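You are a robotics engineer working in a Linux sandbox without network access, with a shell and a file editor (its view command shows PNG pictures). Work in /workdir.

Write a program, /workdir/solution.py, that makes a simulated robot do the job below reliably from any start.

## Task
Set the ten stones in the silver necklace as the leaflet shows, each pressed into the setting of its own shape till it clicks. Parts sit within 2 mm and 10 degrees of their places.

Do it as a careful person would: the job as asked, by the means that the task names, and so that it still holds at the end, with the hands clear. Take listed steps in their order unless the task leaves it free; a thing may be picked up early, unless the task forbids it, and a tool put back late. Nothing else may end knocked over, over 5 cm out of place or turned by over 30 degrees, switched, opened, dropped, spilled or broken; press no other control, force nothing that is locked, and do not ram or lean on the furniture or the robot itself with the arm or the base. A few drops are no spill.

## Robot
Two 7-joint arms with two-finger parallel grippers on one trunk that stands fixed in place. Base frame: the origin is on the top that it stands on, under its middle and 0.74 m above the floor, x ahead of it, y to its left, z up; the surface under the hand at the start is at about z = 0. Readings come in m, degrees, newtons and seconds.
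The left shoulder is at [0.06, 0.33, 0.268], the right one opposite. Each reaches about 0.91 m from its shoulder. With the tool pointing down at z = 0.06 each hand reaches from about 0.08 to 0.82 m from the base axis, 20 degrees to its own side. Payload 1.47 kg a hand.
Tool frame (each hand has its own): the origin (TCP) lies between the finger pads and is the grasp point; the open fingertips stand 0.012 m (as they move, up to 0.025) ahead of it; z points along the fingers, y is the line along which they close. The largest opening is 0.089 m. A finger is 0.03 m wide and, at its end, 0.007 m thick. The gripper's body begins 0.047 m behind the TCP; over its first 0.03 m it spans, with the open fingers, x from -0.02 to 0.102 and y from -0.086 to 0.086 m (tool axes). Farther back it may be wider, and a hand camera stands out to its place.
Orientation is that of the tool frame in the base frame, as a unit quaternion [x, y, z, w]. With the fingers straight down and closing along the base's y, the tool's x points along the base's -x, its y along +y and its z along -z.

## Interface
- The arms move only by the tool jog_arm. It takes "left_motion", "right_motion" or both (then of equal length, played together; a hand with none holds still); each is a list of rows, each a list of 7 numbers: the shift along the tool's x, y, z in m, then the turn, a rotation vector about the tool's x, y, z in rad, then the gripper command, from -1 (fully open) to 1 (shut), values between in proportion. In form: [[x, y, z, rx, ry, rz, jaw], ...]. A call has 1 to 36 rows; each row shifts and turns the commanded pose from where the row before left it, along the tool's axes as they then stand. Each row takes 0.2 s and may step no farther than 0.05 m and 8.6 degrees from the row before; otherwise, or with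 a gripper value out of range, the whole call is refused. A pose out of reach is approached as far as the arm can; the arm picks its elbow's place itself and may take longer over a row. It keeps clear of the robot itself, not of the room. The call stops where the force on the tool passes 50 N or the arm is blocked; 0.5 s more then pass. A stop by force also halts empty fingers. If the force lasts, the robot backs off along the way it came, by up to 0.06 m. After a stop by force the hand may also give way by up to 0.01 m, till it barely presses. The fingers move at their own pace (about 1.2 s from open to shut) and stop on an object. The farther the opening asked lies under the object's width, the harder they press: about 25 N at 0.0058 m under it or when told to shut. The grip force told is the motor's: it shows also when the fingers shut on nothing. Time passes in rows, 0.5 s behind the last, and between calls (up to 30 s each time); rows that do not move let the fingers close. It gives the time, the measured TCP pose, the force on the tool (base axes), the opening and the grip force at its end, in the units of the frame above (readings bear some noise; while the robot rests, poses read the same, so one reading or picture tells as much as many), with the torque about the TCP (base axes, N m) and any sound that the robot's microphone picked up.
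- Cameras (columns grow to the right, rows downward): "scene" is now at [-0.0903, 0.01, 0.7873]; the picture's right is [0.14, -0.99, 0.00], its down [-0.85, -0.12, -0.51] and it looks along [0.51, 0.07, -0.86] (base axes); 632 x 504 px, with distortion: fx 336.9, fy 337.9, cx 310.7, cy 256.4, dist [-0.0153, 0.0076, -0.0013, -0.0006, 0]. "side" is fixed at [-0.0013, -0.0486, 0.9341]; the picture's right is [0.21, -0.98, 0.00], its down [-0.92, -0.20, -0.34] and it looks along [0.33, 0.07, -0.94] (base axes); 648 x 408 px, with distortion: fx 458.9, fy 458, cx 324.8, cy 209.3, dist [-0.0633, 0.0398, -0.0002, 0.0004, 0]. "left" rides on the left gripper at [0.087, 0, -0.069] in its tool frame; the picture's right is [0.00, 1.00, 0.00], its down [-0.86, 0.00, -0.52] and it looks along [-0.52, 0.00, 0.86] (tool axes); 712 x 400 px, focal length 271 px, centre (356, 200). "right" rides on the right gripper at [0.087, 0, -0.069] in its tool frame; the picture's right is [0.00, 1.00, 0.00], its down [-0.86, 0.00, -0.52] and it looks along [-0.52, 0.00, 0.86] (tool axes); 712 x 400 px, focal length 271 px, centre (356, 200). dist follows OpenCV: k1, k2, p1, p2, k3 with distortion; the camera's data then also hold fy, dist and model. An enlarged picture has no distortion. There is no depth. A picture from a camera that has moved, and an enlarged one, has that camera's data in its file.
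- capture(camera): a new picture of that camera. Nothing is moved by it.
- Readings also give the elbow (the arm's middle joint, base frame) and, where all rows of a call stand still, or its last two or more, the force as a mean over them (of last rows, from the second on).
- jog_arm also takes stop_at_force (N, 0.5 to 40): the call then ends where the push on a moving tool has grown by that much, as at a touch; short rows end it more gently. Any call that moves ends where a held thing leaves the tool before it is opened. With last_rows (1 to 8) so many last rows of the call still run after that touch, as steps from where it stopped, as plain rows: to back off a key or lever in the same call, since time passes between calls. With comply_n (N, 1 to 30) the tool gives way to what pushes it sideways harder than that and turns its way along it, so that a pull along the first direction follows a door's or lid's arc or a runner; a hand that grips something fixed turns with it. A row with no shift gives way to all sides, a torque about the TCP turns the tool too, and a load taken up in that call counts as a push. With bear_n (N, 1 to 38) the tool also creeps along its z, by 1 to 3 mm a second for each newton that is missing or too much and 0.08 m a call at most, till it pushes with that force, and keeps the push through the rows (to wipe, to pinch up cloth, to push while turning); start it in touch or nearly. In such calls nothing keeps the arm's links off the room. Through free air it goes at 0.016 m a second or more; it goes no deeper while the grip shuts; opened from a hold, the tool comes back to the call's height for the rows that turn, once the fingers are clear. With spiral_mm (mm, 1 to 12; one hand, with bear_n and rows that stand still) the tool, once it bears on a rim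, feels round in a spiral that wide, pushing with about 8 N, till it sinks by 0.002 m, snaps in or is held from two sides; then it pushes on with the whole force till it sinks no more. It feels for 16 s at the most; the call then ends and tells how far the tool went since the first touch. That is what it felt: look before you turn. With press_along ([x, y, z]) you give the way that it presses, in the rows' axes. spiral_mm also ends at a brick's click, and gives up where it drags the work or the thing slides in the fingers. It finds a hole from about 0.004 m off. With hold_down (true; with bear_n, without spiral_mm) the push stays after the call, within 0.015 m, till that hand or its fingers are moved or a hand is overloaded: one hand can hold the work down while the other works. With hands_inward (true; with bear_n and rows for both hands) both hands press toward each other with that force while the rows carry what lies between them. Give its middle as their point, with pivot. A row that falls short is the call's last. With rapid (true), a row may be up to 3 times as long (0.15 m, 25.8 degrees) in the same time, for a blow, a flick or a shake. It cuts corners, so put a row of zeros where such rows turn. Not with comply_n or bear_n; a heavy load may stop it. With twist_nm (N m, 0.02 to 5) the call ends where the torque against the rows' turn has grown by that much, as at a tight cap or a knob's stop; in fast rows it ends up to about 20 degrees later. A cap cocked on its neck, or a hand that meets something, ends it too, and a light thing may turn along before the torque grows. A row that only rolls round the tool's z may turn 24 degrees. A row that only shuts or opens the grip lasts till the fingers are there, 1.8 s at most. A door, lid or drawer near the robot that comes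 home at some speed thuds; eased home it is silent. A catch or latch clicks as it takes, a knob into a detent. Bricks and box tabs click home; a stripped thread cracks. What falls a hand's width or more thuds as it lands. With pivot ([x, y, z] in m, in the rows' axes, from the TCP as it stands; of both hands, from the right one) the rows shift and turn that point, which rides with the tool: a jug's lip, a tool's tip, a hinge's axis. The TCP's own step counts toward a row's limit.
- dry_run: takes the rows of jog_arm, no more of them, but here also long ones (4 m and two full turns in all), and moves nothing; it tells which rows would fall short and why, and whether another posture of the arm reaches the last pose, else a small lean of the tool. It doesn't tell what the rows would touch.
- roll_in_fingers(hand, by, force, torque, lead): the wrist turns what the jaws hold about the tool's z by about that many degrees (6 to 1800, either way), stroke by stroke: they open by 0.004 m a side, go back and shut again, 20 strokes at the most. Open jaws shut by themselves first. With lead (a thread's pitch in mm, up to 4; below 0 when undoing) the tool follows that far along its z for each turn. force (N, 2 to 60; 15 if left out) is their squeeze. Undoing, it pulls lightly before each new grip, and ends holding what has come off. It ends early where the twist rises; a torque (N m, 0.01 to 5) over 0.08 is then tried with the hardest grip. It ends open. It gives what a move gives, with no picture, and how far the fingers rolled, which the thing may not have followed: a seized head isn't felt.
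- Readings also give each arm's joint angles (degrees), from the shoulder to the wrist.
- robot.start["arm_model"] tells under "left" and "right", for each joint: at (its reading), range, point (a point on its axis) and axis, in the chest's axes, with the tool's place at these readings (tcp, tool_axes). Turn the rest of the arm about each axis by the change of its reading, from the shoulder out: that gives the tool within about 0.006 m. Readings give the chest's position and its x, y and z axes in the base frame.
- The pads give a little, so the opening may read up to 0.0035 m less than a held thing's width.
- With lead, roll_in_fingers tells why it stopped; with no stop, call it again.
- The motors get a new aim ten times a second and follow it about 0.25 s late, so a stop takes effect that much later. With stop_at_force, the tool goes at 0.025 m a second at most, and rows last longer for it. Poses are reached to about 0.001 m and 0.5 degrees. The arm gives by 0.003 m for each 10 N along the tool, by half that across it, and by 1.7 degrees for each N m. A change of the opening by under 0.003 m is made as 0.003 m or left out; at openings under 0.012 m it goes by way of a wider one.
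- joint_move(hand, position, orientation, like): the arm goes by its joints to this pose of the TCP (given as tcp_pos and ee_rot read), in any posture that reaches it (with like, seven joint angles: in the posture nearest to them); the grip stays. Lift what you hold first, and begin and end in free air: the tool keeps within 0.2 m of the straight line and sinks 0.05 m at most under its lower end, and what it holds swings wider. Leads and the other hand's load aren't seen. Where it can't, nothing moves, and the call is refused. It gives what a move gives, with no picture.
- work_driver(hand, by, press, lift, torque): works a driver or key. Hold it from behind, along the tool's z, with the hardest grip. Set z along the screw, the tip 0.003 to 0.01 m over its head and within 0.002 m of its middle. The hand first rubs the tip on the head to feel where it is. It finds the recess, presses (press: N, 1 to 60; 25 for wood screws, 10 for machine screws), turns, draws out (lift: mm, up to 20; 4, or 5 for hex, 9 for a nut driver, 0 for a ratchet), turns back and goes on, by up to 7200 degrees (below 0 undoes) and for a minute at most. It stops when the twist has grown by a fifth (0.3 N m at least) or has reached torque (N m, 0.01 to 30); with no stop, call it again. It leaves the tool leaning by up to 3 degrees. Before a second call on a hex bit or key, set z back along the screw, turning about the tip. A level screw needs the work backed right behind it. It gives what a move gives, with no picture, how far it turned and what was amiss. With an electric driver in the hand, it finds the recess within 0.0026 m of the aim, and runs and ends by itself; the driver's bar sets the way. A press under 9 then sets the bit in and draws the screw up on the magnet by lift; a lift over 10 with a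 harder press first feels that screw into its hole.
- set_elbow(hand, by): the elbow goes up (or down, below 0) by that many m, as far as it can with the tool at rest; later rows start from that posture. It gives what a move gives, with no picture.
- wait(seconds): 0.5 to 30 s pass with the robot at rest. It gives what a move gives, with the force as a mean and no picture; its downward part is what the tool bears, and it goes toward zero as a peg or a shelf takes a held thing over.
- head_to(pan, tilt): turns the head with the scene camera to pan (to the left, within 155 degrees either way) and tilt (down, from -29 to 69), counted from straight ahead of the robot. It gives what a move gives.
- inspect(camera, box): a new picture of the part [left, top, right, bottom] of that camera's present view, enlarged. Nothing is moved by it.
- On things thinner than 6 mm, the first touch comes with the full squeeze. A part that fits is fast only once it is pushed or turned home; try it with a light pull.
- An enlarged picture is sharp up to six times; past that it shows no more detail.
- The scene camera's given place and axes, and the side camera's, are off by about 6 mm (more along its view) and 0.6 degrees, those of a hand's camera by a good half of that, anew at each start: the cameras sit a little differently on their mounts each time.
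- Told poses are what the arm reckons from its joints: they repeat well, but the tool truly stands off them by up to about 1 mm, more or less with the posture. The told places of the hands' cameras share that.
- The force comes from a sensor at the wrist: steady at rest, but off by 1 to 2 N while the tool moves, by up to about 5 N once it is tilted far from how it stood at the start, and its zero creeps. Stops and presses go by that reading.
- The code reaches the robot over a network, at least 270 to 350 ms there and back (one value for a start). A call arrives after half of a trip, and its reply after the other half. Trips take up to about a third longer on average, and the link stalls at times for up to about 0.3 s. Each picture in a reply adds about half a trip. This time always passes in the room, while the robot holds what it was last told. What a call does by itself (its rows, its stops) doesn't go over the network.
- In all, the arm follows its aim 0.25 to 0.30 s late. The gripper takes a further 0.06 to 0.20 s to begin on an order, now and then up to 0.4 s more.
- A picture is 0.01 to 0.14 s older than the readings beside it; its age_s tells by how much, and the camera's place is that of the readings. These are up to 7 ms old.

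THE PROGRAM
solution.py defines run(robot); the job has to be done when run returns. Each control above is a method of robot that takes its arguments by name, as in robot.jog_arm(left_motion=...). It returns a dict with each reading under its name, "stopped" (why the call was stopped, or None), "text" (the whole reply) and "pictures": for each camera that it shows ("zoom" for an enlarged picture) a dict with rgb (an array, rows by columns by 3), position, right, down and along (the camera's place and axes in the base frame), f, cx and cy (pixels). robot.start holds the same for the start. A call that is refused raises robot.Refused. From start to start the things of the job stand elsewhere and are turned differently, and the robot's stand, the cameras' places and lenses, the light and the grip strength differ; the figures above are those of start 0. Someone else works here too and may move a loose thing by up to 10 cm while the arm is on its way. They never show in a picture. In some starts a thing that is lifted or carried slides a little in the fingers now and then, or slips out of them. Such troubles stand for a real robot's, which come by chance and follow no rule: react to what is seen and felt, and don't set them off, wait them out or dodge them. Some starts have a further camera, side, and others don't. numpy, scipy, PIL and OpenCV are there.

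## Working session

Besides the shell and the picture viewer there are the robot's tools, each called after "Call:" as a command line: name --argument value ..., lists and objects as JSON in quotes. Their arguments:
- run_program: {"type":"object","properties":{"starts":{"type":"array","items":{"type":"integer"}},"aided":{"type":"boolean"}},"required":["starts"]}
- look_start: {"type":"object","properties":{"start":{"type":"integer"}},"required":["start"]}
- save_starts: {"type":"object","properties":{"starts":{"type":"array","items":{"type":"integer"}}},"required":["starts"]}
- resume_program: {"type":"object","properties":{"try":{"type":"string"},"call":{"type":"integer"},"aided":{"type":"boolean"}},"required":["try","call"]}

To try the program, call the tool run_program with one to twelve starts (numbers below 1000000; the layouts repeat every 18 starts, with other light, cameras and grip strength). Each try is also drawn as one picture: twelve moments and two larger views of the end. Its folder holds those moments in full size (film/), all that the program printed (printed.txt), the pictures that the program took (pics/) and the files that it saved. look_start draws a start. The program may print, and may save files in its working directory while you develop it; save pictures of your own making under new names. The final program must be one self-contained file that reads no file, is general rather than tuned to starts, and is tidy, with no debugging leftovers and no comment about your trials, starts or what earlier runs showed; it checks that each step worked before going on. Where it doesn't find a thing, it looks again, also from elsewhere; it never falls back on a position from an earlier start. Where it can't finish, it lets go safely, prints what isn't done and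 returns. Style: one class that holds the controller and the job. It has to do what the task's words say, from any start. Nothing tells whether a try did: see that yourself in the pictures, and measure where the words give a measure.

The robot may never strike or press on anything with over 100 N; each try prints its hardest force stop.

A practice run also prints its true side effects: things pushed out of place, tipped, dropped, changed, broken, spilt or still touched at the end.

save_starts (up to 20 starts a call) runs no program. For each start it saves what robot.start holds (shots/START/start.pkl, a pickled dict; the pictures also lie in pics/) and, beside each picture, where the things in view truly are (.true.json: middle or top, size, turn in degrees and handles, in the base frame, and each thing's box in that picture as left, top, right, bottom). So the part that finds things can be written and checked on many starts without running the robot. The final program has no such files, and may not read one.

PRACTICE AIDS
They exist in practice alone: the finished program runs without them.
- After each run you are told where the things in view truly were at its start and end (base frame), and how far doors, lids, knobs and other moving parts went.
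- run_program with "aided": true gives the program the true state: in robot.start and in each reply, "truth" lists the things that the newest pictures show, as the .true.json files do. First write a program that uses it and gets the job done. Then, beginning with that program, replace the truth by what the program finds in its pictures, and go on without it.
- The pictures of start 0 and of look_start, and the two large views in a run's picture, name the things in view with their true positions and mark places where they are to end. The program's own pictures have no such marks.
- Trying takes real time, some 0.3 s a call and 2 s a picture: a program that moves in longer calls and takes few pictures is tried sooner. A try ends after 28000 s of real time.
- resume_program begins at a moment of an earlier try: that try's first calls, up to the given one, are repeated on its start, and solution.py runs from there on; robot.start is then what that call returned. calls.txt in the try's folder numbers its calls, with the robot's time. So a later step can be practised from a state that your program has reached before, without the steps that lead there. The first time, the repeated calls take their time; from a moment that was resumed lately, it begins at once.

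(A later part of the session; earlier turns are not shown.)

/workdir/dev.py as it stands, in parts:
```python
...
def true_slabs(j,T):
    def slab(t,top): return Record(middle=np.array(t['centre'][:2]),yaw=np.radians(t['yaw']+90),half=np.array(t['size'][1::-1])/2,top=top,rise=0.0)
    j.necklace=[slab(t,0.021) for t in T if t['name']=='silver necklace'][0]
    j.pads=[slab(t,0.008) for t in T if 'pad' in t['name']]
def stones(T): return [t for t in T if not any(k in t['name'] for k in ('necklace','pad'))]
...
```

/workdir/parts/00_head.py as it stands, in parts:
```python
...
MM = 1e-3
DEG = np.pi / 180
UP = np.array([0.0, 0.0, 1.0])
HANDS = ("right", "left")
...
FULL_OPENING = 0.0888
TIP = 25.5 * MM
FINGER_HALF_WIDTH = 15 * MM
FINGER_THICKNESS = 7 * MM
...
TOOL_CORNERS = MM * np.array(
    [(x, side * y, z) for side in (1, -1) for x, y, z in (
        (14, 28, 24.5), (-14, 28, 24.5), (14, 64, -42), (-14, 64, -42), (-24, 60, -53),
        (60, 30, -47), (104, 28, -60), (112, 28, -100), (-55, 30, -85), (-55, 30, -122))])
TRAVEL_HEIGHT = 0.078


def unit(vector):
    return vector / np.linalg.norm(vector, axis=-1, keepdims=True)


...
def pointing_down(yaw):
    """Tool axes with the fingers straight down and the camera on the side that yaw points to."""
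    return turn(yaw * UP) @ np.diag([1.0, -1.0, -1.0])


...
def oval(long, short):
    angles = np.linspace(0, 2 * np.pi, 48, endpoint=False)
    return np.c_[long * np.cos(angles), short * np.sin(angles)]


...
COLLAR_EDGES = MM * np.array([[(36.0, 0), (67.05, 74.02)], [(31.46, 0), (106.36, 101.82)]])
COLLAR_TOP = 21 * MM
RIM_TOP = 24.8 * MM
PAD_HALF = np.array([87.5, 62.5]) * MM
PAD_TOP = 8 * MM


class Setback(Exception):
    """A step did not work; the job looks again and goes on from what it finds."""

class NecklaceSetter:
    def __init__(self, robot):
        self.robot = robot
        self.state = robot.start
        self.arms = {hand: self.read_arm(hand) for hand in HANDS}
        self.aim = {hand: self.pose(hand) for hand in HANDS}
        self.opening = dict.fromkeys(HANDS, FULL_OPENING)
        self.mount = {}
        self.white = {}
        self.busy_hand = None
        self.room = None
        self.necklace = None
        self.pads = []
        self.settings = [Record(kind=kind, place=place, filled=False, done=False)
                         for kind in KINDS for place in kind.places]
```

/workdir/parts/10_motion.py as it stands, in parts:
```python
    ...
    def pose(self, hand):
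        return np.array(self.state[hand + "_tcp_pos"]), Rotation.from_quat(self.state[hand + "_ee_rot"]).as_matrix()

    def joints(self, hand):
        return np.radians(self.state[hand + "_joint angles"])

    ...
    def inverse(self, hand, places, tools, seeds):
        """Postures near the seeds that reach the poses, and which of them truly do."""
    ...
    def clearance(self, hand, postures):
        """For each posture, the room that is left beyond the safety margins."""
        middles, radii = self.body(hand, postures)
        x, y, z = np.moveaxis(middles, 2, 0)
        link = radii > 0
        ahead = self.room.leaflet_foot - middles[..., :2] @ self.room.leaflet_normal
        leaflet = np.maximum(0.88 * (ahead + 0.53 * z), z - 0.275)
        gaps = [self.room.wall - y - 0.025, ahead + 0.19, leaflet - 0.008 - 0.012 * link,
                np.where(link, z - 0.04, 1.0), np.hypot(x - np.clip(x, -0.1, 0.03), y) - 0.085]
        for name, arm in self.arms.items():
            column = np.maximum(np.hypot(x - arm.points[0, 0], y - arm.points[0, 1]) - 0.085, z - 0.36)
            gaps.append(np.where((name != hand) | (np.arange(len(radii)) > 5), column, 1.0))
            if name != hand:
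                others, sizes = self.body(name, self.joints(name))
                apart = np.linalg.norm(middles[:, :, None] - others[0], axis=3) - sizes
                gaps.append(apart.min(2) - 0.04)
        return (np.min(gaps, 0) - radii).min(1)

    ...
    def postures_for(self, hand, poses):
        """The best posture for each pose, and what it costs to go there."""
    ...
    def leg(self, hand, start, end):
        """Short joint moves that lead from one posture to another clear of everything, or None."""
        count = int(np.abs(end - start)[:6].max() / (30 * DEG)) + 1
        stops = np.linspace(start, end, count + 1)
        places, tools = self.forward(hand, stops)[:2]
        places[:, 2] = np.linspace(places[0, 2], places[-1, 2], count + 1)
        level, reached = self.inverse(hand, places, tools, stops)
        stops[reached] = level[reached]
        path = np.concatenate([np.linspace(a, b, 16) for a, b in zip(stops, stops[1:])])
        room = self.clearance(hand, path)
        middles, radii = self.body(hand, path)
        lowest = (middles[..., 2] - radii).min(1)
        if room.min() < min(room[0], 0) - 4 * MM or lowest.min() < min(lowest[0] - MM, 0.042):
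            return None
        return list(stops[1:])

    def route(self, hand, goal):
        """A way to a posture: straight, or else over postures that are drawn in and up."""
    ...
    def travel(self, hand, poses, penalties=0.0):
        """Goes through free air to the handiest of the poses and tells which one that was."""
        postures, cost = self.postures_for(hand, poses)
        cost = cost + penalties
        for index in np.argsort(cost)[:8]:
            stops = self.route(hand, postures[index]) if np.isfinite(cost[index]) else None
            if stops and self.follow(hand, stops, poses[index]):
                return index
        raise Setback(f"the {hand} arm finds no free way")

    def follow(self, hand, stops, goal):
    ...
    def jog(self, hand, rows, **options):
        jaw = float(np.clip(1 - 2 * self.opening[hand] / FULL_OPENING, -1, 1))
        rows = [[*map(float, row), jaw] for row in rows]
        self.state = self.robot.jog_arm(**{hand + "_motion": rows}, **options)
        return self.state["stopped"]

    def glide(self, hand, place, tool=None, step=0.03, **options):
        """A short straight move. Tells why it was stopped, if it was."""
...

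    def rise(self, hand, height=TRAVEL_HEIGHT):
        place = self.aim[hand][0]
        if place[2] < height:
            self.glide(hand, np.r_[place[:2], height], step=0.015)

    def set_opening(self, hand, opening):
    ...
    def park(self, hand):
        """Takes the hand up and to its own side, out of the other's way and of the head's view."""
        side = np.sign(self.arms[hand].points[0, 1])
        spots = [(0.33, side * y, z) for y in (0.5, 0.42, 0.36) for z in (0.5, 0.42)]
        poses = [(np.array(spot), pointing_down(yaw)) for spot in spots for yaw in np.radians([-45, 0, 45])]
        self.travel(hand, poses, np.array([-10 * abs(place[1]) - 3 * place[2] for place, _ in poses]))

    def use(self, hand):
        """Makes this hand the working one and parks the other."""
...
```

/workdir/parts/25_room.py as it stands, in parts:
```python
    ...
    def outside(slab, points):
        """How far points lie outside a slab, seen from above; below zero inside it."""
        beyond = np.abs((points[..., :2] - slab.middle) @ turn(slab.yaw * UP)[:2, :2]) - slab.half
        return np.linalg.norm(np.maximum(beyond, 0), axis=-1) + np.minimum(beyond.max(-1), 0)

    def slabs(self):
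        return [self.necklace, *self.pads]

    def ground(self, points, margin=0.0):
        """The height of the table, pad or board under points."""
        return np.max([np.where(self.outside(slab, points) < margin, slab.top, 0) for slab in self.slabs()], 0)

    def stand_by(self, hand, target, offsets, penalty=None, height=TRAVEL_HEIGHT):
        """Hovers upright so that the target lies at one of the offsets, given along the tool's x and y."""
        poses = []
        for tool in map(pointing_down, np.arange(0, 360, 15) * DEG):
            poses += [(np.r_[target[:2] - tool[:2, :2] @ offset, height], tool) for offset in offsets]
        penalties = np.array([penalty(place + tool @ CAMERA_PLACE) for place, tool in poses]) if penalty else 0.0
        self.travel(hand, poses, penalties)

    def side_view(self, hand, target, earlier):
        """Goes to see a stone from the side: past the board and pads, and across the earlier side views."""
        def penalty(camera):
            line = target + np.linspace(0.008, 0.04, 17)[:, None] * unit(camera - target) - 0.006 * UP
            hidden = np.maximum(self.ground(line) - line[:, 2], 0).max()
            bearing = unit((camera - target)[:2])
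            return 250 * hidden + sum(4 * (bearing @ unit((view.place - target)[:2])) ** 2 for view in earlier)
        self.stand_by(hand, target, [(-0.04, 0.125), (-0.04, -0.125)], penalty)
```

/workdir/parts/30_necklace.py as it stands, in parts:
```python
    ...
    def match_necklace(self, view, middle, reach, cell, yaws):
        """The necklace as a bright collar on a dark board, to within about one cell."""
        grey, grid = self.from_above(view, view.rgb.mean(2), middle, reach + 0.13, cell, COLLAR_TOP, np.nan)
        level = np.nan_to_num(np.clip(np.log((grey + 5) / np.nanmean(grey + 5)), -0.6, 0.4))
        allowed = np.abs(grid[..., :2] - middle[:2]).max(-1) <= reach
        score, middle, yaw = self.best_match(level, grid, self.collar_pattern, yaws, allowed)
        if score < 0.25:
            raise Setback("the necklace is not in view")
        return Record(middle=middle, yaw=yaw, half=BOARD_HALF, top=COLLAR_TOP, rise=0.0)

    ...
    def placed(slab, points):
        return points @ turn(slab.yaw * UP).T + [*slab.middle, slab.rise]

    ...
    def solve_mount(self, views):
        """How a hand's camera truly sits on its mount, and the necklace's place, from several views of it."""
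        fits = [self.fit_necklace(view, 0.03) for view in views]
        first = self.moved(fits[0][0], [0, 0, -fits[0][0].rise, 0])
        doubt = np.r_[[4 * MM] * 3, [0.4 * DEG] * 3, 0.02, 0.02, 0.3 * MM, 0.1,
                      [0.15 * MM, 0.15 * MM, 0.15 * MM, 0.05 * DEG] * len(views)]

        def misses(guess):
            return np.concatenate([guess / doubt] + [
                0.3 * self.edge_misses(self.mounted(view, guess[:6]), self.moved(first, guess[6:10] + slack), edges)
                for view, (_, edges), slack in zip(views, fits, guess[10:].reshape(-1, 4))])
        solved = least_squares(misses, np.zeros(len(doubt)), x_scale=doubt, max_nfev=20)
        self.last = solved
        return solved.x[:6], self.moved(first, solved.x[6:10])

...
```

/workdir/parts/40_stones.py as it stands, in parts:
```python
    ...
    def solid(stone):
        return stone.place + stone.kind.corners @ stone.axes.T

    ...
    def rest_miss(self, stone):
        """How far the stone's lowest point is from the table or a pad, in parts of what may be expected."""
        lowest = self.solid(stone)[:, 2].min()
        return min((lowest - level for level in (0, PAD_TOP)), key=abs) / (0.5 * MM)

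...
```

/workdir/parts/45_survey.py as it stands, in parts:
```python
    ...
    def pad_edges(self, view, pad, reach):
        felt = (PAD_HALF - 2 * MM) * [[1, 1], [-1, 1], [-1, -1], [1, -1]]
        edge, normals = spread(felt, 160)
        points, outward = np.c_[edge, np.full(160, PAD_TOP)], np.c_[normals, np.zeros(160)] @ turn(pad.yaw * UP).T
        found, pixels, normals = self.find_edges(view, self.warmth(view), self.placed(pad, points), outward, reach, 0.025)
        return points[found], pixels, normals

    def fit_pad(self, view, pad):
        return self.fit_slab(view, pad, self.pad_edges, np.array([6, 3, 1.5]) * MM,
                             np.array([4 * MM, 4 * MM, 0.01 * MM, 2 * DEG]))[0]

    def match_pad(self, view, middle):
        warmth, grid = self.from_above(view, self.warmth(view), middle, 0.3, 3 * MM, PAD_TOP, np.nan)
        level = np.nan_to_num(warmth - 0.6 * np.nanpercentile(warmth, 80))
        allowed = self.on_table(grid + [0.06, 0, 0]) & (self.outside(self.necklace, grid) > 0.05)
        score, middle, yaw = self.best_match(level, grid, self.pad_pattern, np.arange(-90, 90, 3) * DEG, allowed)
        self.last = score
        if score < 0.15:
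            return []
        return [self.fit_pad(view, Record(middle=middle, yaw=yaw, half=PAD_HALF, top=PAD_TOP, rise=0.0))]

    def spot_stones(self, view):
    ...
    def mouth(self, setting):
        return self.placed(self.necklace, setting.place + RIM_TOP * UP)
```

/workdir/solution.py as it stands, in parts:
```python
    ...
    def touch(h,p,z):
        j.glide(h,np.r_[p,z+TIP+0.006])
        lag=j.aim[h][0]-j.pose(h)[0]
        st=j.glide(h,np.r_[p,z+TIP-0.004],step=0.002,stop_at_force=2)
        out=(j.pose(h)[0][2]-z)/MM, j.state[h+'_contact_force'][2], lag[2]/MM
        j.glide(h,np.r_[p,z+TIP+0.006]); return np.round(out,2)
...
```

Call:
run_program --starts '[0,18]' --aided true

```text
start 0: the program ran to its end; ended at 275 s after 160 calls; force stops 0; side effects: none; picture: runs/015_start0/film.png
truly, at the start (base frame, m): large oval turquoise middle [0.246, 0.187, 0.015], turned -120.0 degrees; amber drop middle [0.381, -0.13, 0.006], turned 93.0 degrees; oval amethyst middle [0.341, -0.226, 0.014], turned -103.0 degrees; oval amethyst middle [0.233, 0.319, 0.006], turned 96.0 degrees; square jade middle [0.321, 0.169, 0.006], turned -42.0 degrees; square jade middle [0.386, -0.235, 0.014], turned -90.0 degrees; six-sided lapis middle [0.301, -0.235, 0.014], turned 82.0 degrees; six-sided lapis middle [0.323, 0.304, 0.014], turned 78.0 degrees; round carnelian middle [0.428, 0.266, 0.006], turned -73.0 degrees; round carnelian middle [0.431, -0.164, 0.007], turned -79.0 degrees; necklace leaflet middle [0.619, -0.001, 0.133], turned -91.0 degrees; grey stone pad middle [0.33, -0.205, 0.004], turned -90.0 degrees; silver necklace middle [0.36, 0.02, 0.013], turned -90.0 degrees; cream stone pad middle [0.33, 0.245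, 0.004], turned -90.0 degrees
truly, at the end (base frame, m): large oval turquoise middle [0.246, 0.187, 0.015], turned -120.0 degrees; amber drop middle [0.381, -0.13, 0.006], turned 93.0 degrees; oval amethyst middle [0.341, -0.226, 0.014], turned -103.0 degrees; oval amethyst middle [0.233, 0.319, 0.006], turned 96.0 degrees; square jade middle [0.321, 0.169, 0.006], turned -42.0 degrees; square jade middle [0.386, -0.235, 0.014], turned -90.0 degrees; six-sided lapis middle [0.301, -0.235, 0.014], turned 82.0 degrees; six-sided lapis middle [0.323, 0.304, 0.014], turned 78.0 degrees; round carnelian middle [0.428, 0.266, 0.006], turned -73.0 degrees; round carnelian middle [0.431, -0.164, 0.007], turned -79.0 degrees; grey stone pad middle [0.33, -0.205, 0.004], turned -90.0 degrees; silver necklace middle [0.36, 0.02, 0.013], turned -90.0 degrees; necklace leaflet middle [0.619, -0.001, 0.133], turned -91.0 degrees; cream stone pad middle [0.33, 0.245, 0.004], turned -90.0 degrees
right board 0 0.03 0.0304 [25.6  0.8 -0.2]
right board 0 0.04 0.0405 [24.7  0.5 -0.1]
right board 0 0.022 0.0224 [25.9  0.6 -0.1]
right board 0 0.014 0.0144 [26.   0.6  0. ]
right board 0 0 0.0 [24.9  0.7  0.5]
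right board 120 0.022 0.022 [26.   0.8 -0.3]
right board 240 0.022 0.022 [25.9  1.   0.3]
right own 0 0.022 0.022 [25.8  0.8 -0.1]
right own 120 0.022 0.022 [25.9  0.4  0.5]
right own 240 0.022 0.022 [25.9  0.6  0.5]
right cross 0 0.022 0.022 [25.5  0.6 -0.3]
right cross 120 0.022 0.022 [25.5  0.6  0. ]
right cross 240 0.022 0.022 [25.6  0.4  0.2]
left board 0 0.03 0.0295 [25.   0.4 -0.1]
left board 0 0.04 0.0396 [24.1  0.7  0.1]
left board 0 0.022 0.0216 [25.   0.1 -0.1]
left board 0 0.014 0.0136 [25.   0.3  0.2]
left board 0 0 0.0 [24.1  0.2  0.2]
left board 120 0.022 0.022 [25.2  0.2  0. ]
left board 240 0.022 0.022 [25.1 -0.1 -0.3]
left own 0 0.022 0.022 [25.2  0.3  0.6]
left own 120 0.022 0.022 [25.3  0.3  0.8]
left own 240 0.022 0.022 [25.2 -0.1  0.6]
left cross 0 0.022 0.022 [25.1  0.   0. ]
left cross 120 0.022 0.022 [25.2 -0.1  0.5]
left cross 240 0.022 0.022 [25.3  0.1  0.2]
time: 275.1
left_tcp_pos: [0.2094, -0.1799, 0.0855]
left_ee_rot: [0.708, -0.706, 0.001, -0.001]
left_contact_force: [0.2, -0.2, -0.8]
left_wrist_torque: [0.03, 0.05, -0.01]
left_width: 0.022
left_finger_force: 0.0
left_joint angles: [30.2, 31.5, 48.2, 111.7, -30.5, 50.3, 4.5]
left_elbow: [0.1991, 0.204, 0.5]
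right_tcp_pos: [0.3306, -0.499, 0.4991]
right_ee_rot: [0.924, 0.384, 0.001, -0.001]
right_contact_force: [-0.2, 0.3, -0.5]
right_wrist_torque: [-0.05, -0.03, 0.0]
right_width: 0.022
right_finger_force: 0.0
right_joint angles: [-18.0, -21.3, -9.3, 91.7, -3.5, 109.3, -73.0]
right_elbow: [0.002, -0.32, 0.56]
left joints allow a turn about the tool's z of: [200.0, -190.0]
chest position: [0.0, -0.0, 0.268]
chest axes: [[1.0, 0.0, 0.0], [0.0, 1.0, 0.0], [0.0, 0.0, 1.0]]
head pan, tilt: [8.2, 59.3]
dict_keys(['stopped', 'text', 'time', 'left_tcp_pos', 'left_ee_rot', 'left_contact_force', 'left_wrist_torque', 'left_width', 'left_finger_force', 'left_joint angles', 'left_elbow', 'right_tcp_pos', 'right_ee_rot', 'right_contact_force', 'right_wrist_torque', 'right_width', 'right_finger_force', 'right_joint angles', 'right_elbow', "left joints allow a turn about the tool's z of", 'chest position', 'chest axes', 'head pan, tilt', 'truth', 'pictures'])

start 18: the program ran to its end; ended at 266 s after 160 calls; force stops 0; side effects: none; picture: runs/015_start18/film.png
truly, at the start (base frame, m): large oval turquoise middle [0.246, 0.187, 0.015], turned -120.0 degrees; amber drop middle [0.381, -0.13, 0.006], turned 92.0 degrees; oval amethyst middle [0.341, -0.226, 0.014], turned -103.0 degrees; oval amethyst middle [0.233, 0.319, 0.006], turned 96.0 degrees; square jade middle [0.321, 0.169, 0.006], turned -42.0 degrees; square jade middle [0.386, -0.235, 0.014], turned -90.0 degrees; six-sided lapis middle [0.301, -0.235, 0.014], turned 82.0 degrees; six-sided lapis middle [0.323, 0.304, 0.014], turned 78.0 degrees; round carnelian middle [0.428, 0.266, 0.006], turned -73.0 degrees; round carnelian middle [0.431, -0.164, 0.007], turned -79.0 degrees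; cream stone pad middle [0.33, 0.245, 0.004], turned -90.0 degrees; necklace leaflet middle [0.619, -0.001, 0.133], turned -91.0 degrees; silver necklace middle [0.36, 0.02, 0.013], turned -90.0 degrees; grey stone pad middle [0.33, -0.205, 0.004], turned -90.0 degrees
truly, at the end (base frame, m): large oval turquoise middle [0.246, 0.187, 0.015], turned -120.0 degrees; amber drop middle [0.381, -0.13, 0.006], turned 92.0 degrees; oval amethyst middle [0.341, -0.226, 0.014], turned -103.0 degrees; oval amethyst middle [0.233, 0.319, 0.006], turned 96.0 degrees; square jade middle [0.321, 0.169, 0.006], turned -42.0 degrees; square jade middle [0.386, -0.235, 0.014], turned -90.0 degrees; six-sided lapis middle [0.301, -0.235, 0.014], turned 82.0 degrees; six-sided lapis middle [0.323, 0.304, 0.014], turned 78.0 degrees; round carnelian middle [0.428, 0.266, 0.006], turned -73.0 degrees; round carnelian middle [0.431, -0.164, 0.007], turned -79.0 degrees; grey stone pad middle [0.33, -0.205, 0.004], turned -90.0 degrees; silver necklace middle [0.36, 0.02, 0.013], turned -90.0 degrees; necklace leaflet middle [0.619, -0.001, 0.133], turned -91.0 degrees; cream stone pad middle [0.33, 0.245, 0.004], turned -90.0 degrees
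right board 0 0.03 0.03 [25.1  0.5  0.2]
right board 0 0.04 0.0402 [24.   0.3  0.1]
right board 0 0.022 0.0218 [25.1  0.5  0.2]
right board 0 0.014 0.014 [25.1  0.2 -0.1]
right board 0 0 0.0 [24.4  0.2  0.3]
right board 120 0.022 0.0218 [25.2 -0.1 -0.1]
right board 240 0.022 0.0218 [25.5  0.1  0.1]
right own 0 0.022 0.0218 [25.2  0.5  0.4]
right own 120 0.022 0.0218 [25.3  0.8  0.4]
right own 240 0.022 0.0218 [25.3  0.5  0.8]
right cross 0 0.022 0.0218 [25.4  0.7  0.2]
right cross 120 0.022 0.0218 [25.3  0.4  0.3]
right cross 240 0.022 0.0218 [25.3  0.4  0.2]
left board 0 0.03 0.03 [25.   0.7  0.5]
left board 0 0.04 0.0402 [24.1  0.2  0.2]
left board 0 0.022 0.0222 [25.1  0.6  0.2]
left board 0 0.014 0.0144 [25.4  0.1 -0.2]
left board 0 0 0.0 [24.4  0.8  0.1]
left board 120 0.022 0.0218 [25.3  0.4  0. ]
left board 240 0.022 0.0218 [25.5  0.2  0.6]
left own 0 0.022 0.0218 [25.6  0.9  0.3]
left own 120 0.022 0.0218 [25.5  0.6  0.3]
left own 240 0.022 0.0218 [25.5  0.5  0.6]
left cross 0 0.022 0.0218 [25.1  0.6  0. ]
left cross 120 0.022 0.0218 [25.   0.3  0.4]
left cross 240 0.022 0.0218 [25.2  0.8 -0.1]
time: 266.2
left_tcp_pos: [0.2102, -0.1798, 0.0852]
left_ee_rot: [-0.707, 0.708, 0.001, 0.001]
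left_contact_force: [0.1, -0.3, -0.2]
left_wrist_torque: [0.04, 0.01, 0.01]
left_width: 0.0218
left_finger_force: 0.1
left_joint angles: [30.4, 31.4, 47.8, 111.5, -30.2, 50.3, 3.9]
left_elbow: [0.1982, 0.2039, 0.5001]
right_tcp_pos: [0.3302, -0.4995, 0.4992]
right_ee_rot: [0.924, 0.384, 0.001, -0.001]
right_contact_force: [0.2, 0.1, 0.1]
right_wrist_torque: [-0.02, 0.04, -0.01]
right_width: 0.0218
right_finger_force: 0.0
right_joint angles: [-18.1, -21.2, -9.4, 91.6, -3.4, 109.3, -73.1]
right_elbow: [0.0019, -0.32, 0.5599]
left joints allow a turn about the tool's z of: [200.0, -190.0]
chest position: [-0.0001, 0.0001, 0.2681]
chest axes: [[1.0, 0.0, 0.0], [0.0, 1.0, 0.0], [0.0, 0.0, 1.0]]
head pan, tilt: [2.5, 68.8]
dict_keys(['stopped', 'text', 'time', 'left_tcp_pos', 'left_ee_rot', 'left_contact_force', 'left_wrist_torque', 'left_width', 'left_finger_force', 'left_joint angles', 'left_elbow', 'right_tcp_pos', 'right_ee_rot', 'right_contact_force', 'right_wrist_torque', 'right_width', 'right_finger_force', 'right_joint angles', 'right_elbow', "left joints allow a turn about the tool's z of", 'chest position', 'chest axes', 'head pan, tilt', 'truth', 'pictures'])
```

```bash
cd /workdir && python3 - <<'E'
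import re
def sub(path, old, new, count=1):
    s=open(path).read(); assert old in s,(path,old); open(path,'w').write(s.replace(old,new,count))
h='parts/00_head.py'
sub(h,"TRAVEL_HEIGHT = 0.078\n","""TRAVEL_HEIGHT = 0.081
JAW_GAP = 3 * MM
""")
sub(h,"TIP = 25.5 * MM\n","TIP = 25.4 * MM\nSHUT_TIP = 24.5 * MM\n")
sub(h,"COLLAR_TOP = 21 * MM\n","BOARD_TOP = 20 * MM\nCOLLAR_TOP = 21 * MM\nSEAT = 22.8 * MM\n")
sub(h,"PAD_TOP = 8 * MM\n","""PAD_TOP = 8 * MM
LEVELS = np.array([0, PAD_TOP, BOARD_TOP, SEAT])
RESTING_PLACES = MM * np.array([(30, 0, 0), (15, 25, 0), (15, -25, 0)]) + BOARD_TOP * UP
SQUARE = np.array([[1, 1], [-1, 1], [-1, -1], [1, -1]])
""")
sub(h,"""        self.pads = []
""","""        self.pads = {}
        self.spots = []
        self.parked = {}
        self.held = None
        self.clicks = 0
""")
sub(h,"filled=False, done=False)","filled=False, done=False, presses=0)")
m='parts/10_motion.py'
sub(m,"others, sizes = self.body(name, self.joints(name))","others, sizes = self.body(name, self.parked.get(name, self.joints(name)))")
sub(m,"min(lowest[0] - MM, 0.042)","min(lowest[0] - MM, 0.046)")
sub(m,'''        """Goes through free air to the handiest of the poses and tells which one that was."""
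        postures, cost = self.postures_for(hand, poses)
        cost = cost + penalties
        for index in np.argsort(cost)[:8]:
            stops = self.route(hand, postures[index]) if np.isfinite(cost[index]) else None
            if stops and self.follow(hand, stops, poses[index]):
                return index
''','''        """Goes through free air to the handiest of the poses, or above it if it is low, and tells which one."""
        postures, cost = self.postures_for(hand, poses)
        cost = cost + penalties
        for index in np.argsort(cost)[:min(8, np.isfinite(cost).sum())]:
            place, tool = poses[index]
            place = np.r_[place[:2], max(place[2], TRAVEL_HEIGHT)]
            posture, reached = self.inverse(hand, place, tool, postures[index])
            stops = self.route(hand, posture[0]) if reached[0] else None
            if stops and self.follow(hand, stops, (place, tool)):
                return index
''')
sub(m,'''        self.state = self.robot.jog_arm(**{hand + "_motion": rows}, **options)
''','''        self.state = self.robot.jog_arm(**{hand + "_motion": rows}, **options)
        self.clicks += any("heard" in line and ("snap" in line or "click" in line)
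                           for line in self.state["text"].splitlines())
''')
sub(m,'''    def rise(self, hand, height=TRAVEL_HEIGHT):
        place = self.aim[hand][0]
        if place[2] < height:
            self.glide(hand, np.r_[place[:2], height], step=0.015)
''','''    def steer(self, hand, place, tool=None, force=3):
        """A slow move that makes up for the tool's lag behind its aim. Tells if it ended at a touch."""
        lag = (self.aim[hand][0] - self.pose(hand)[0]) * [1, 1, 0]
        return self.glide(hand, place + lag, tool, step=4 * MM, stop_at_force=force)

    def rise(self, hand):
        place = self.aim[hand][0]
        if place[2] < TRAVEL_HEIGHT:
            self.glide(hand, np.r_[place[:2], TRAVEL_HEIGHT], step=0.012)
''')
sub(m,'''for place, _ in poses]))
''','''for place, _ in poses]))
        self.parked[hand] = self.joints(hand)
''')
r='parts/25_room.py'
sub(r,'''    def slabs(self):
        return [self.necklace, *self.pads]

    def ground(self, points, margin=0.0):
        """The height of the table, pad or board under points."""
        return np.max([np.where(self.outside(slab, points) < margin, slab.top, 0) for slab in self.slabs()], 0)
''','''    def slabs(self):
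        return [self.necklace, *self.pads.values()]

    def ground(self, points):
        """The height of the table, pad or board under points."""
        return np.max([np.where(self.outside(slab, points) < 0, slab.top, 0) for slab in self.slabs()], 0)

    def relief(self, middle, margin, spots):
        """A function that tells how high the things within a margin of points stand, these loose stones too."""
        def outline(slab, corners):
            return slab.middle + corners @ turn(slab.yaw * UP)[:2, :2].T
        shapes = [(slab.top, outline(slab, slab.half * SQUARE)) for slab in self.slabs()]
        shapes += [(spot.at[2] + 9 * MM, spot.at[:2] + oval(1, 1) * (spot.kind.radius + 2 * MM)) for spot in spots]
        for setting in self.settings:
            edge = setting.kind.outline
            shapes.append((RIM_TOP, outline(self.necklace, setting.place[:2] + edge + 2 * MM * unit(edge))))
            if setting.filled:
                shapes.append((SEAT + setting.kind.height, outline(self.necklace, setting.place[:2] + edge)))
        cell = max(0.5 * MM, margin / 8)
        half = round(0.2 / cell)
        heights = np.zeros((2 * half + 1,) * 2, np.float32)
        for top, corners in sorted(shapes, key=lambda shape: shape[0]):
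            cv2.fillConvexPoly(heights, np.round((corners - middle[:2]) / cell + half).astype(np.int32), float(top))
        heights = cv2.dilate(heights, cv2.getStructuringElement(cv2.MORPH_ELLIPSE, (2 * round(margin / cell) + 1,) * 2))

        def height(points):
            cells = np.clip(((points[..., :2] - middle[:2]) / cell + half + 0.5).astype(int), 0, 2 * half)
            return heights[cells[..., 1], cells[..., 0]]
        return height
''')
n='parts/30_necklace.py'
sub(n,"        self.last = solved\n","""        if np.median(np.abs(solved.fun[len(doubt):])) > 0.2:
            raise Setback("the views of the necklace do not agree")
""")
sub(n,"top=COLLAR_TOP, rise=0.0)","top=BOARD_TOP, rise=0.0)")
s='parts/40_stones.py'
sub(s,"for level in (0, PAD_TOP))","for level in LEVELS)")
sub(s,"from the table or a pad,","from what it may lie on,")
s='parts/45_survey.py'
sub(s,"        self.last = score\n","")
sub(s,"(PAD_HALF - 2 * MM) * [[1, 1], [-1, 1], [-1, -1], [1, -1]]","(PAD_HALF - 2 * MM) * SQUARE")
sub(s,'''        if score < 0.15:
            return []
        return [self.fit_pad(view, Record(middle=middle, yaw=yaw, half=PAD_HALF, top=PAD_TOP, rise=0.0))]
''','''        if score < 0.15:
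            raise Setback("a stone pad is not in view")
        return self.fit_pad(view, Record(middle=middle, yaw=yaw, half=PAD_HALF, top=PAD_TOP, rise=0.0))
''')
sub('dev.py',"j.pads=[slab(t,0.008) for t in T if 'pad' in t['name']]","j.pads={i:slab(t,0.008) for i,t in enumerate(T) if 'pad' in t['name']}")
sub('dev.py',"slab(t,0.021)","slab(t,0.020)")
E
cat > parts/50_grasp.py <<'E'

    # ------------------------------------------------------------ planning a grasp

    @staticmethod
    def finger_points(width, gap):
        """Points of both fingers, in the tool frame, on their way between holding a width and standing off it."""
        plate = [(x, 0) for x in range(-12, 13, 3)]
        plate += [(side * x, up) for side in (1, -1) for x, up in ((14.1, 0.9), (15, 3), (15, 7), (15, 12), (15, 19))]
        points = [(x, out, up) for x, up in plate for out in np.linspace(0, (gap + FINGER_THICKNESS) / MM, 4)]
        points += [(x, gap / MM + out, up) for x in (-8, 0, 8) for out, up in ((13.5, 9), (18, 22), (24, 32))]
        points = np.array(points) * [MM, MM, -MM] + [0, width / 2, TIP]
        return np.vstack([points, points * [1, -1, 1]])

    def floor_finder(self, middle, margin, spots):
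        """A function that tells how low the TCP may go at some places with the gripper clear of everything."""
        near, far = self.relief(middle, margin, spots), self.relief(middle, 0.018, spots)
        corners = TOOL_CORNERS[TOOL_CORNERS[:, 2] < 0]
        body = np.vstack([(corners[:i + 1] + corner) / 2 for i, corner in enumerate(corners)])

        def floor(places, tool, fingers):
            return np.max([(height(places[:, None] + points) + room - points[:, 2]).max(1) for height, points, room in
                           ((near, fingers @ tool.T, 1.2 * MM), (far, body @ tool.T, 5 * MM))], 0)
        return floor

    def others(self, stone):
        return [spot for spot in self.spots if np.linalg.norm(spot.at - self.middle(stone)) > 0.012]

    @staticmethod
    def tilt(axes):
        return np.arccos(np.clip(axes[..., 2, 2], -1, 1))

    @staticmethod
    def lost_width(points, places, tool):
        """How much narrower a stone is where the pads cover it, with their rims left out more and more."""
        x, y, z = np.moveaxis((points - places[:, None]) @ tool, -1, 0)
        inside = np.minimum(FINGER_HALF_WIDTH - np.abs(x), TIP - z) - 1.4 * MM
        covered = inside > np.array([0.5, 2, 3.5, 5])[:, None, None] * MM
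        return np.minimum(np.ptp(y[0]) - np.where(covered, y, -1).max(2) + np.where(covered, y, 1).min(2), 3 * MM)

    def grasps(self, stone, pitches, lowest):
        """Ways to take a stone with the fingers closing level and their tips no lower than this."""
        points = stone.place + stone.kind.edges[:, 0] @ stone.axes.T
        middle = self.middle(stone)
        floors = [(cost, self.floor_finder(middle, margin * MM, self.others(stone)))
                  for cost, margin in ((0, 4.5), (1, 3), (3, 1.5))]
        lead = stone.axes[:, 2] if np.sin(self.tilt(stone.axes)) > 0.15 else stone.axes[:, 0]
        cone = np.array([(np.cos(a) * np.sin(b), np.cos(b), np.sin(a) * np.sin(b))
                         for a in np.arange(0, 360, 45) * DEG for b in np.array([0, 7, 14, 21]) * DEG])
        found = []
        for heading in np.arctan2(lead[1], lead[0]) + np.arange(0, 360, 7.5) * DEG:
            level = pointing_down(heading)
            across = (points - middle) @ level[:, 1]
            width = np.ptp(across)
            play = width - np.ptp(self.solid(stone) @ level @ cone.T, axis=0).min()
            sides = points[np.abs(across - (across.max() + across.min()) / 2) > width / 2 - 1.5 * MM]
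            centre = middle + level[:, 1] * (across.max() + across.min()) / 2
            fingers = self.finger_points(width, JAW_GAP)
            for pitch in pitches:
                tool = level @ turn([0, -pitch, 0])
                offsets = np.arange(-16, 17, 2) * MM
                places = centre + (offsets - TIP * np.sin(-pitch))[:, None] * level[:, 0]
                for tight, floor in floors:
                    places[:, 2] = np.maximum(floor(places, tool, fingers), lowest - (fingers @ tool[2]).min())
                    lost = self.lost_width(sides, places, tool)
                    costs = tight + (play + lost.sum(0) / 2 + 0.03 * np.abs(offsets)) / MM + abs(pitch) / (25 * DEG)
                    found += [Record(pose=(places[i].copy(), tool), heading=heading, pitch=pitch, width=width,
                                     play=play, cost=costs[i]) for i in np.flatnonzero(lost[1] < 0.6 * MM)]
        return found

    @staticmethod
    def in_tool(stone, pose):
        place, tool = pose
        return Record(kind=stone.kind, place=(stone.place - place) @ tool, axes=tool.T @ stone.axes)

    @staticmethod
    def in_base(held, pose):
        place, tool = pose
        return Record(kind=held.kind, place=place + tool @ held.place, axes=tool @ held.axes)

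    def seat_poses(self, held, width, setting, floors):
        """The upright tool poses that put a held stone into a setting, and what their closeness to others costs."""
        turned = np.arctan2(held.axes[1, 0], held.axes[0, 0])
        fingers, poses, costs = self.finger_points(width, 1.8 * MM), [], []
        for angle in np.linspace(0, 2 * np.pi, min(held.kind.turns, 24), endpoint=False):
            tool = pointing_down(self.necklace.yaw + angle + turned)
            place = self.placed(self.necklace, setting.place + SEAT * UP) - tool @ held.place
            poses.append((place, tool))
            costs.append(min((cost for cost, floor in floors if floor(place[None], tool, fingers)[0] < place[2] + 3 * MM),
                             default=np.inf))
        return poses, np.array(costs)

    def seat_floors(self, setting):
        return [(cost, self.floor_finder(self.mouth(setting), margin * MM, self.spots))
                for cost, margin in ((0, 3), (1, 2), (3, 1), (8, 0))]

    def rest_poses(self, held, width, pitch):
        """The tool poses of one pitch that put a held stone down inside the collar, and what each costs."""
        spots = [spot for spot in self.spots if self.outside(self.necklace, spot.at) < 0]
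        floor = self.floor_finder(self.necklace.middle, 5 * MM, spots)
        fingers, poses, costs = self.finger_points(width, 7 * MM), [], []
        targets = self.placed(self.necklace, RESTING_PLACES)
        crowding = [sum(max(0, 0.04 - np.linalg.norm(spot.at - target)) for spot in spots) for target in targets]
        for heading in np.arange(0, 360, 15) * DEG:
            tool = pointing_down(heading) @ turn([0, -pitch, 0])
            places = targets - tool @ self.middle(held)
            wanted = BOARD_TOP - min((self.solid(held) @ tool[2]).min(), (fingers @ tool[2]).min() - 1.2 * MM)
            places[:, 2] = np.maximum(floor(places, tool, fingers), wanted)
            poses += [(place, tool) for place in places]
            costs += list((places[:, 2] - wanted + crowding) / MM + [0, 1, 1])
        return poses, np.array(costs)

    def best_grasp(self, grasps, releases):
        """The grasp, and the hand for it, that costs least with the arm's way to it and to its release; or None."""
        cheapest = {}
        for grasp in sorted(grasps, key=lambda grasp: grasp.cost):
            cheapest.setdefault((grasp.heading, grasp.pitch), grasp)
        grasps, plans = list(cheapest.values()), []
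        for hand in HANDS:
            for first in range(0, len(grasps), 100):
                batch = grasps[first:first + 100]
                costs = self.postures_for(hand, [grasp.pose for grasp in batch])[1] + [grasp.cost for grasp in batch]
                for index in np.argsort(costs)[:min(4, np.isfinite(costs).sum())]:
                    poses, penalties = releases(batch[index])
                    cost = costs[index] + (self.postures_for(hand, poses)[1] + penalties).min()
                    plans += [Record(**{**vars(batch[index]), "hand": hand, "cost": cost})] * int(cost < np.inf)
                if any(plan.hand == hand for plan in plans):
                    break
        return min(plans, key=lambda plan: plan.cost, default=None)

    def grasp_to_set(self, stone, setting):
        """An upright grip on the stone's wall that leaves its foot free and fits between the set stones; or None."""
        floors, tips = self.seat_floors(setting), stone.place[2] + 3.2 * MM

        def releases(grasp):
            return self.seat_poses(self.in_tool(stone, grasp.pose), grasp.width, setting, floors)
        grasps = [grasp for grasp in self.grasps(stone, [0], tips) if grasp.play < 0.7 * MM and grasp.cost < 6]
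        for grasp in grasps:
            grasp.cost += releases(grasp)[1].min() / 2
        return self.best_grasp([grasp for grasp in grasps if grasp.cost < np.inf], releases)

    def grasp_to_turn(self, stone):
        """A grip, and a pitch to let go at, that leave a stone upright inside the collar, or nearer to that."""
        pitches = np.arange(-30, 61, 10) * DEG
        ups = np.c_[-np.sin(pitches), np.zeros(len(pitches)), -np.cos(pitches)]
        grasps = self.grasps(stone, pitches, self.solid(stone)[:, 2].min() + 1.2 * MM)
        tips = (self.finger_points(0, 0) @ ups.T).min(0) - 1.2 * MM
        for grasp in grasps:
            held = self.in_tool(stone, grasp.pose)
            tilts = np.arccos(np.clip(ups @ held.axes[:, 2], -1, 1)) / DEG
            drops = np.maximum((self.solid(held) @ ups.T).min(0) - tips, 0)
            costs = np.interp(tilts, [0, 25, 40, 50, 90, 100, 115, 180], [0, 1.5, 7, 16, 14, 15, 30, 32])
            costs += 0.5 * drops / MM + np.abs(pitches) / (25 * DEG)
            grasp.cost, grasp.release = grasp.cost + costs.min(), pitches[costs.argmin()]
        return self.best_grasp(grasps, lambda grasp: self.rest_poses(
            self.in_tool(stone, grasp.pose), grasp.width, grasp.release))
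E
python3 - <<'E'
import numpy as np
from scipy.spatial.transform import Rotation
def turn(v): return Rotation.from_rotvec(v).as_matrix()
level=np.diag([1.,-1,-1]); tool=level@turn([0,-0.5,0]); print(tool, tool[2], 'x axis z comp (should be >0 => -x side down)',tool[2,0],'z axis x comp',tool[0,2])
E
```

```text
[[ 0.87758256  0.         -0.47942554]
 [ 0.         -1.          0.        ]
 [-0.47942554  0.         -0.87758256]] [-0.47942554  0.         -0.87758256] x axis z comp (should be >0 => -x side down) -0.479425538604203 z axis x comp -0.479425538604203
```

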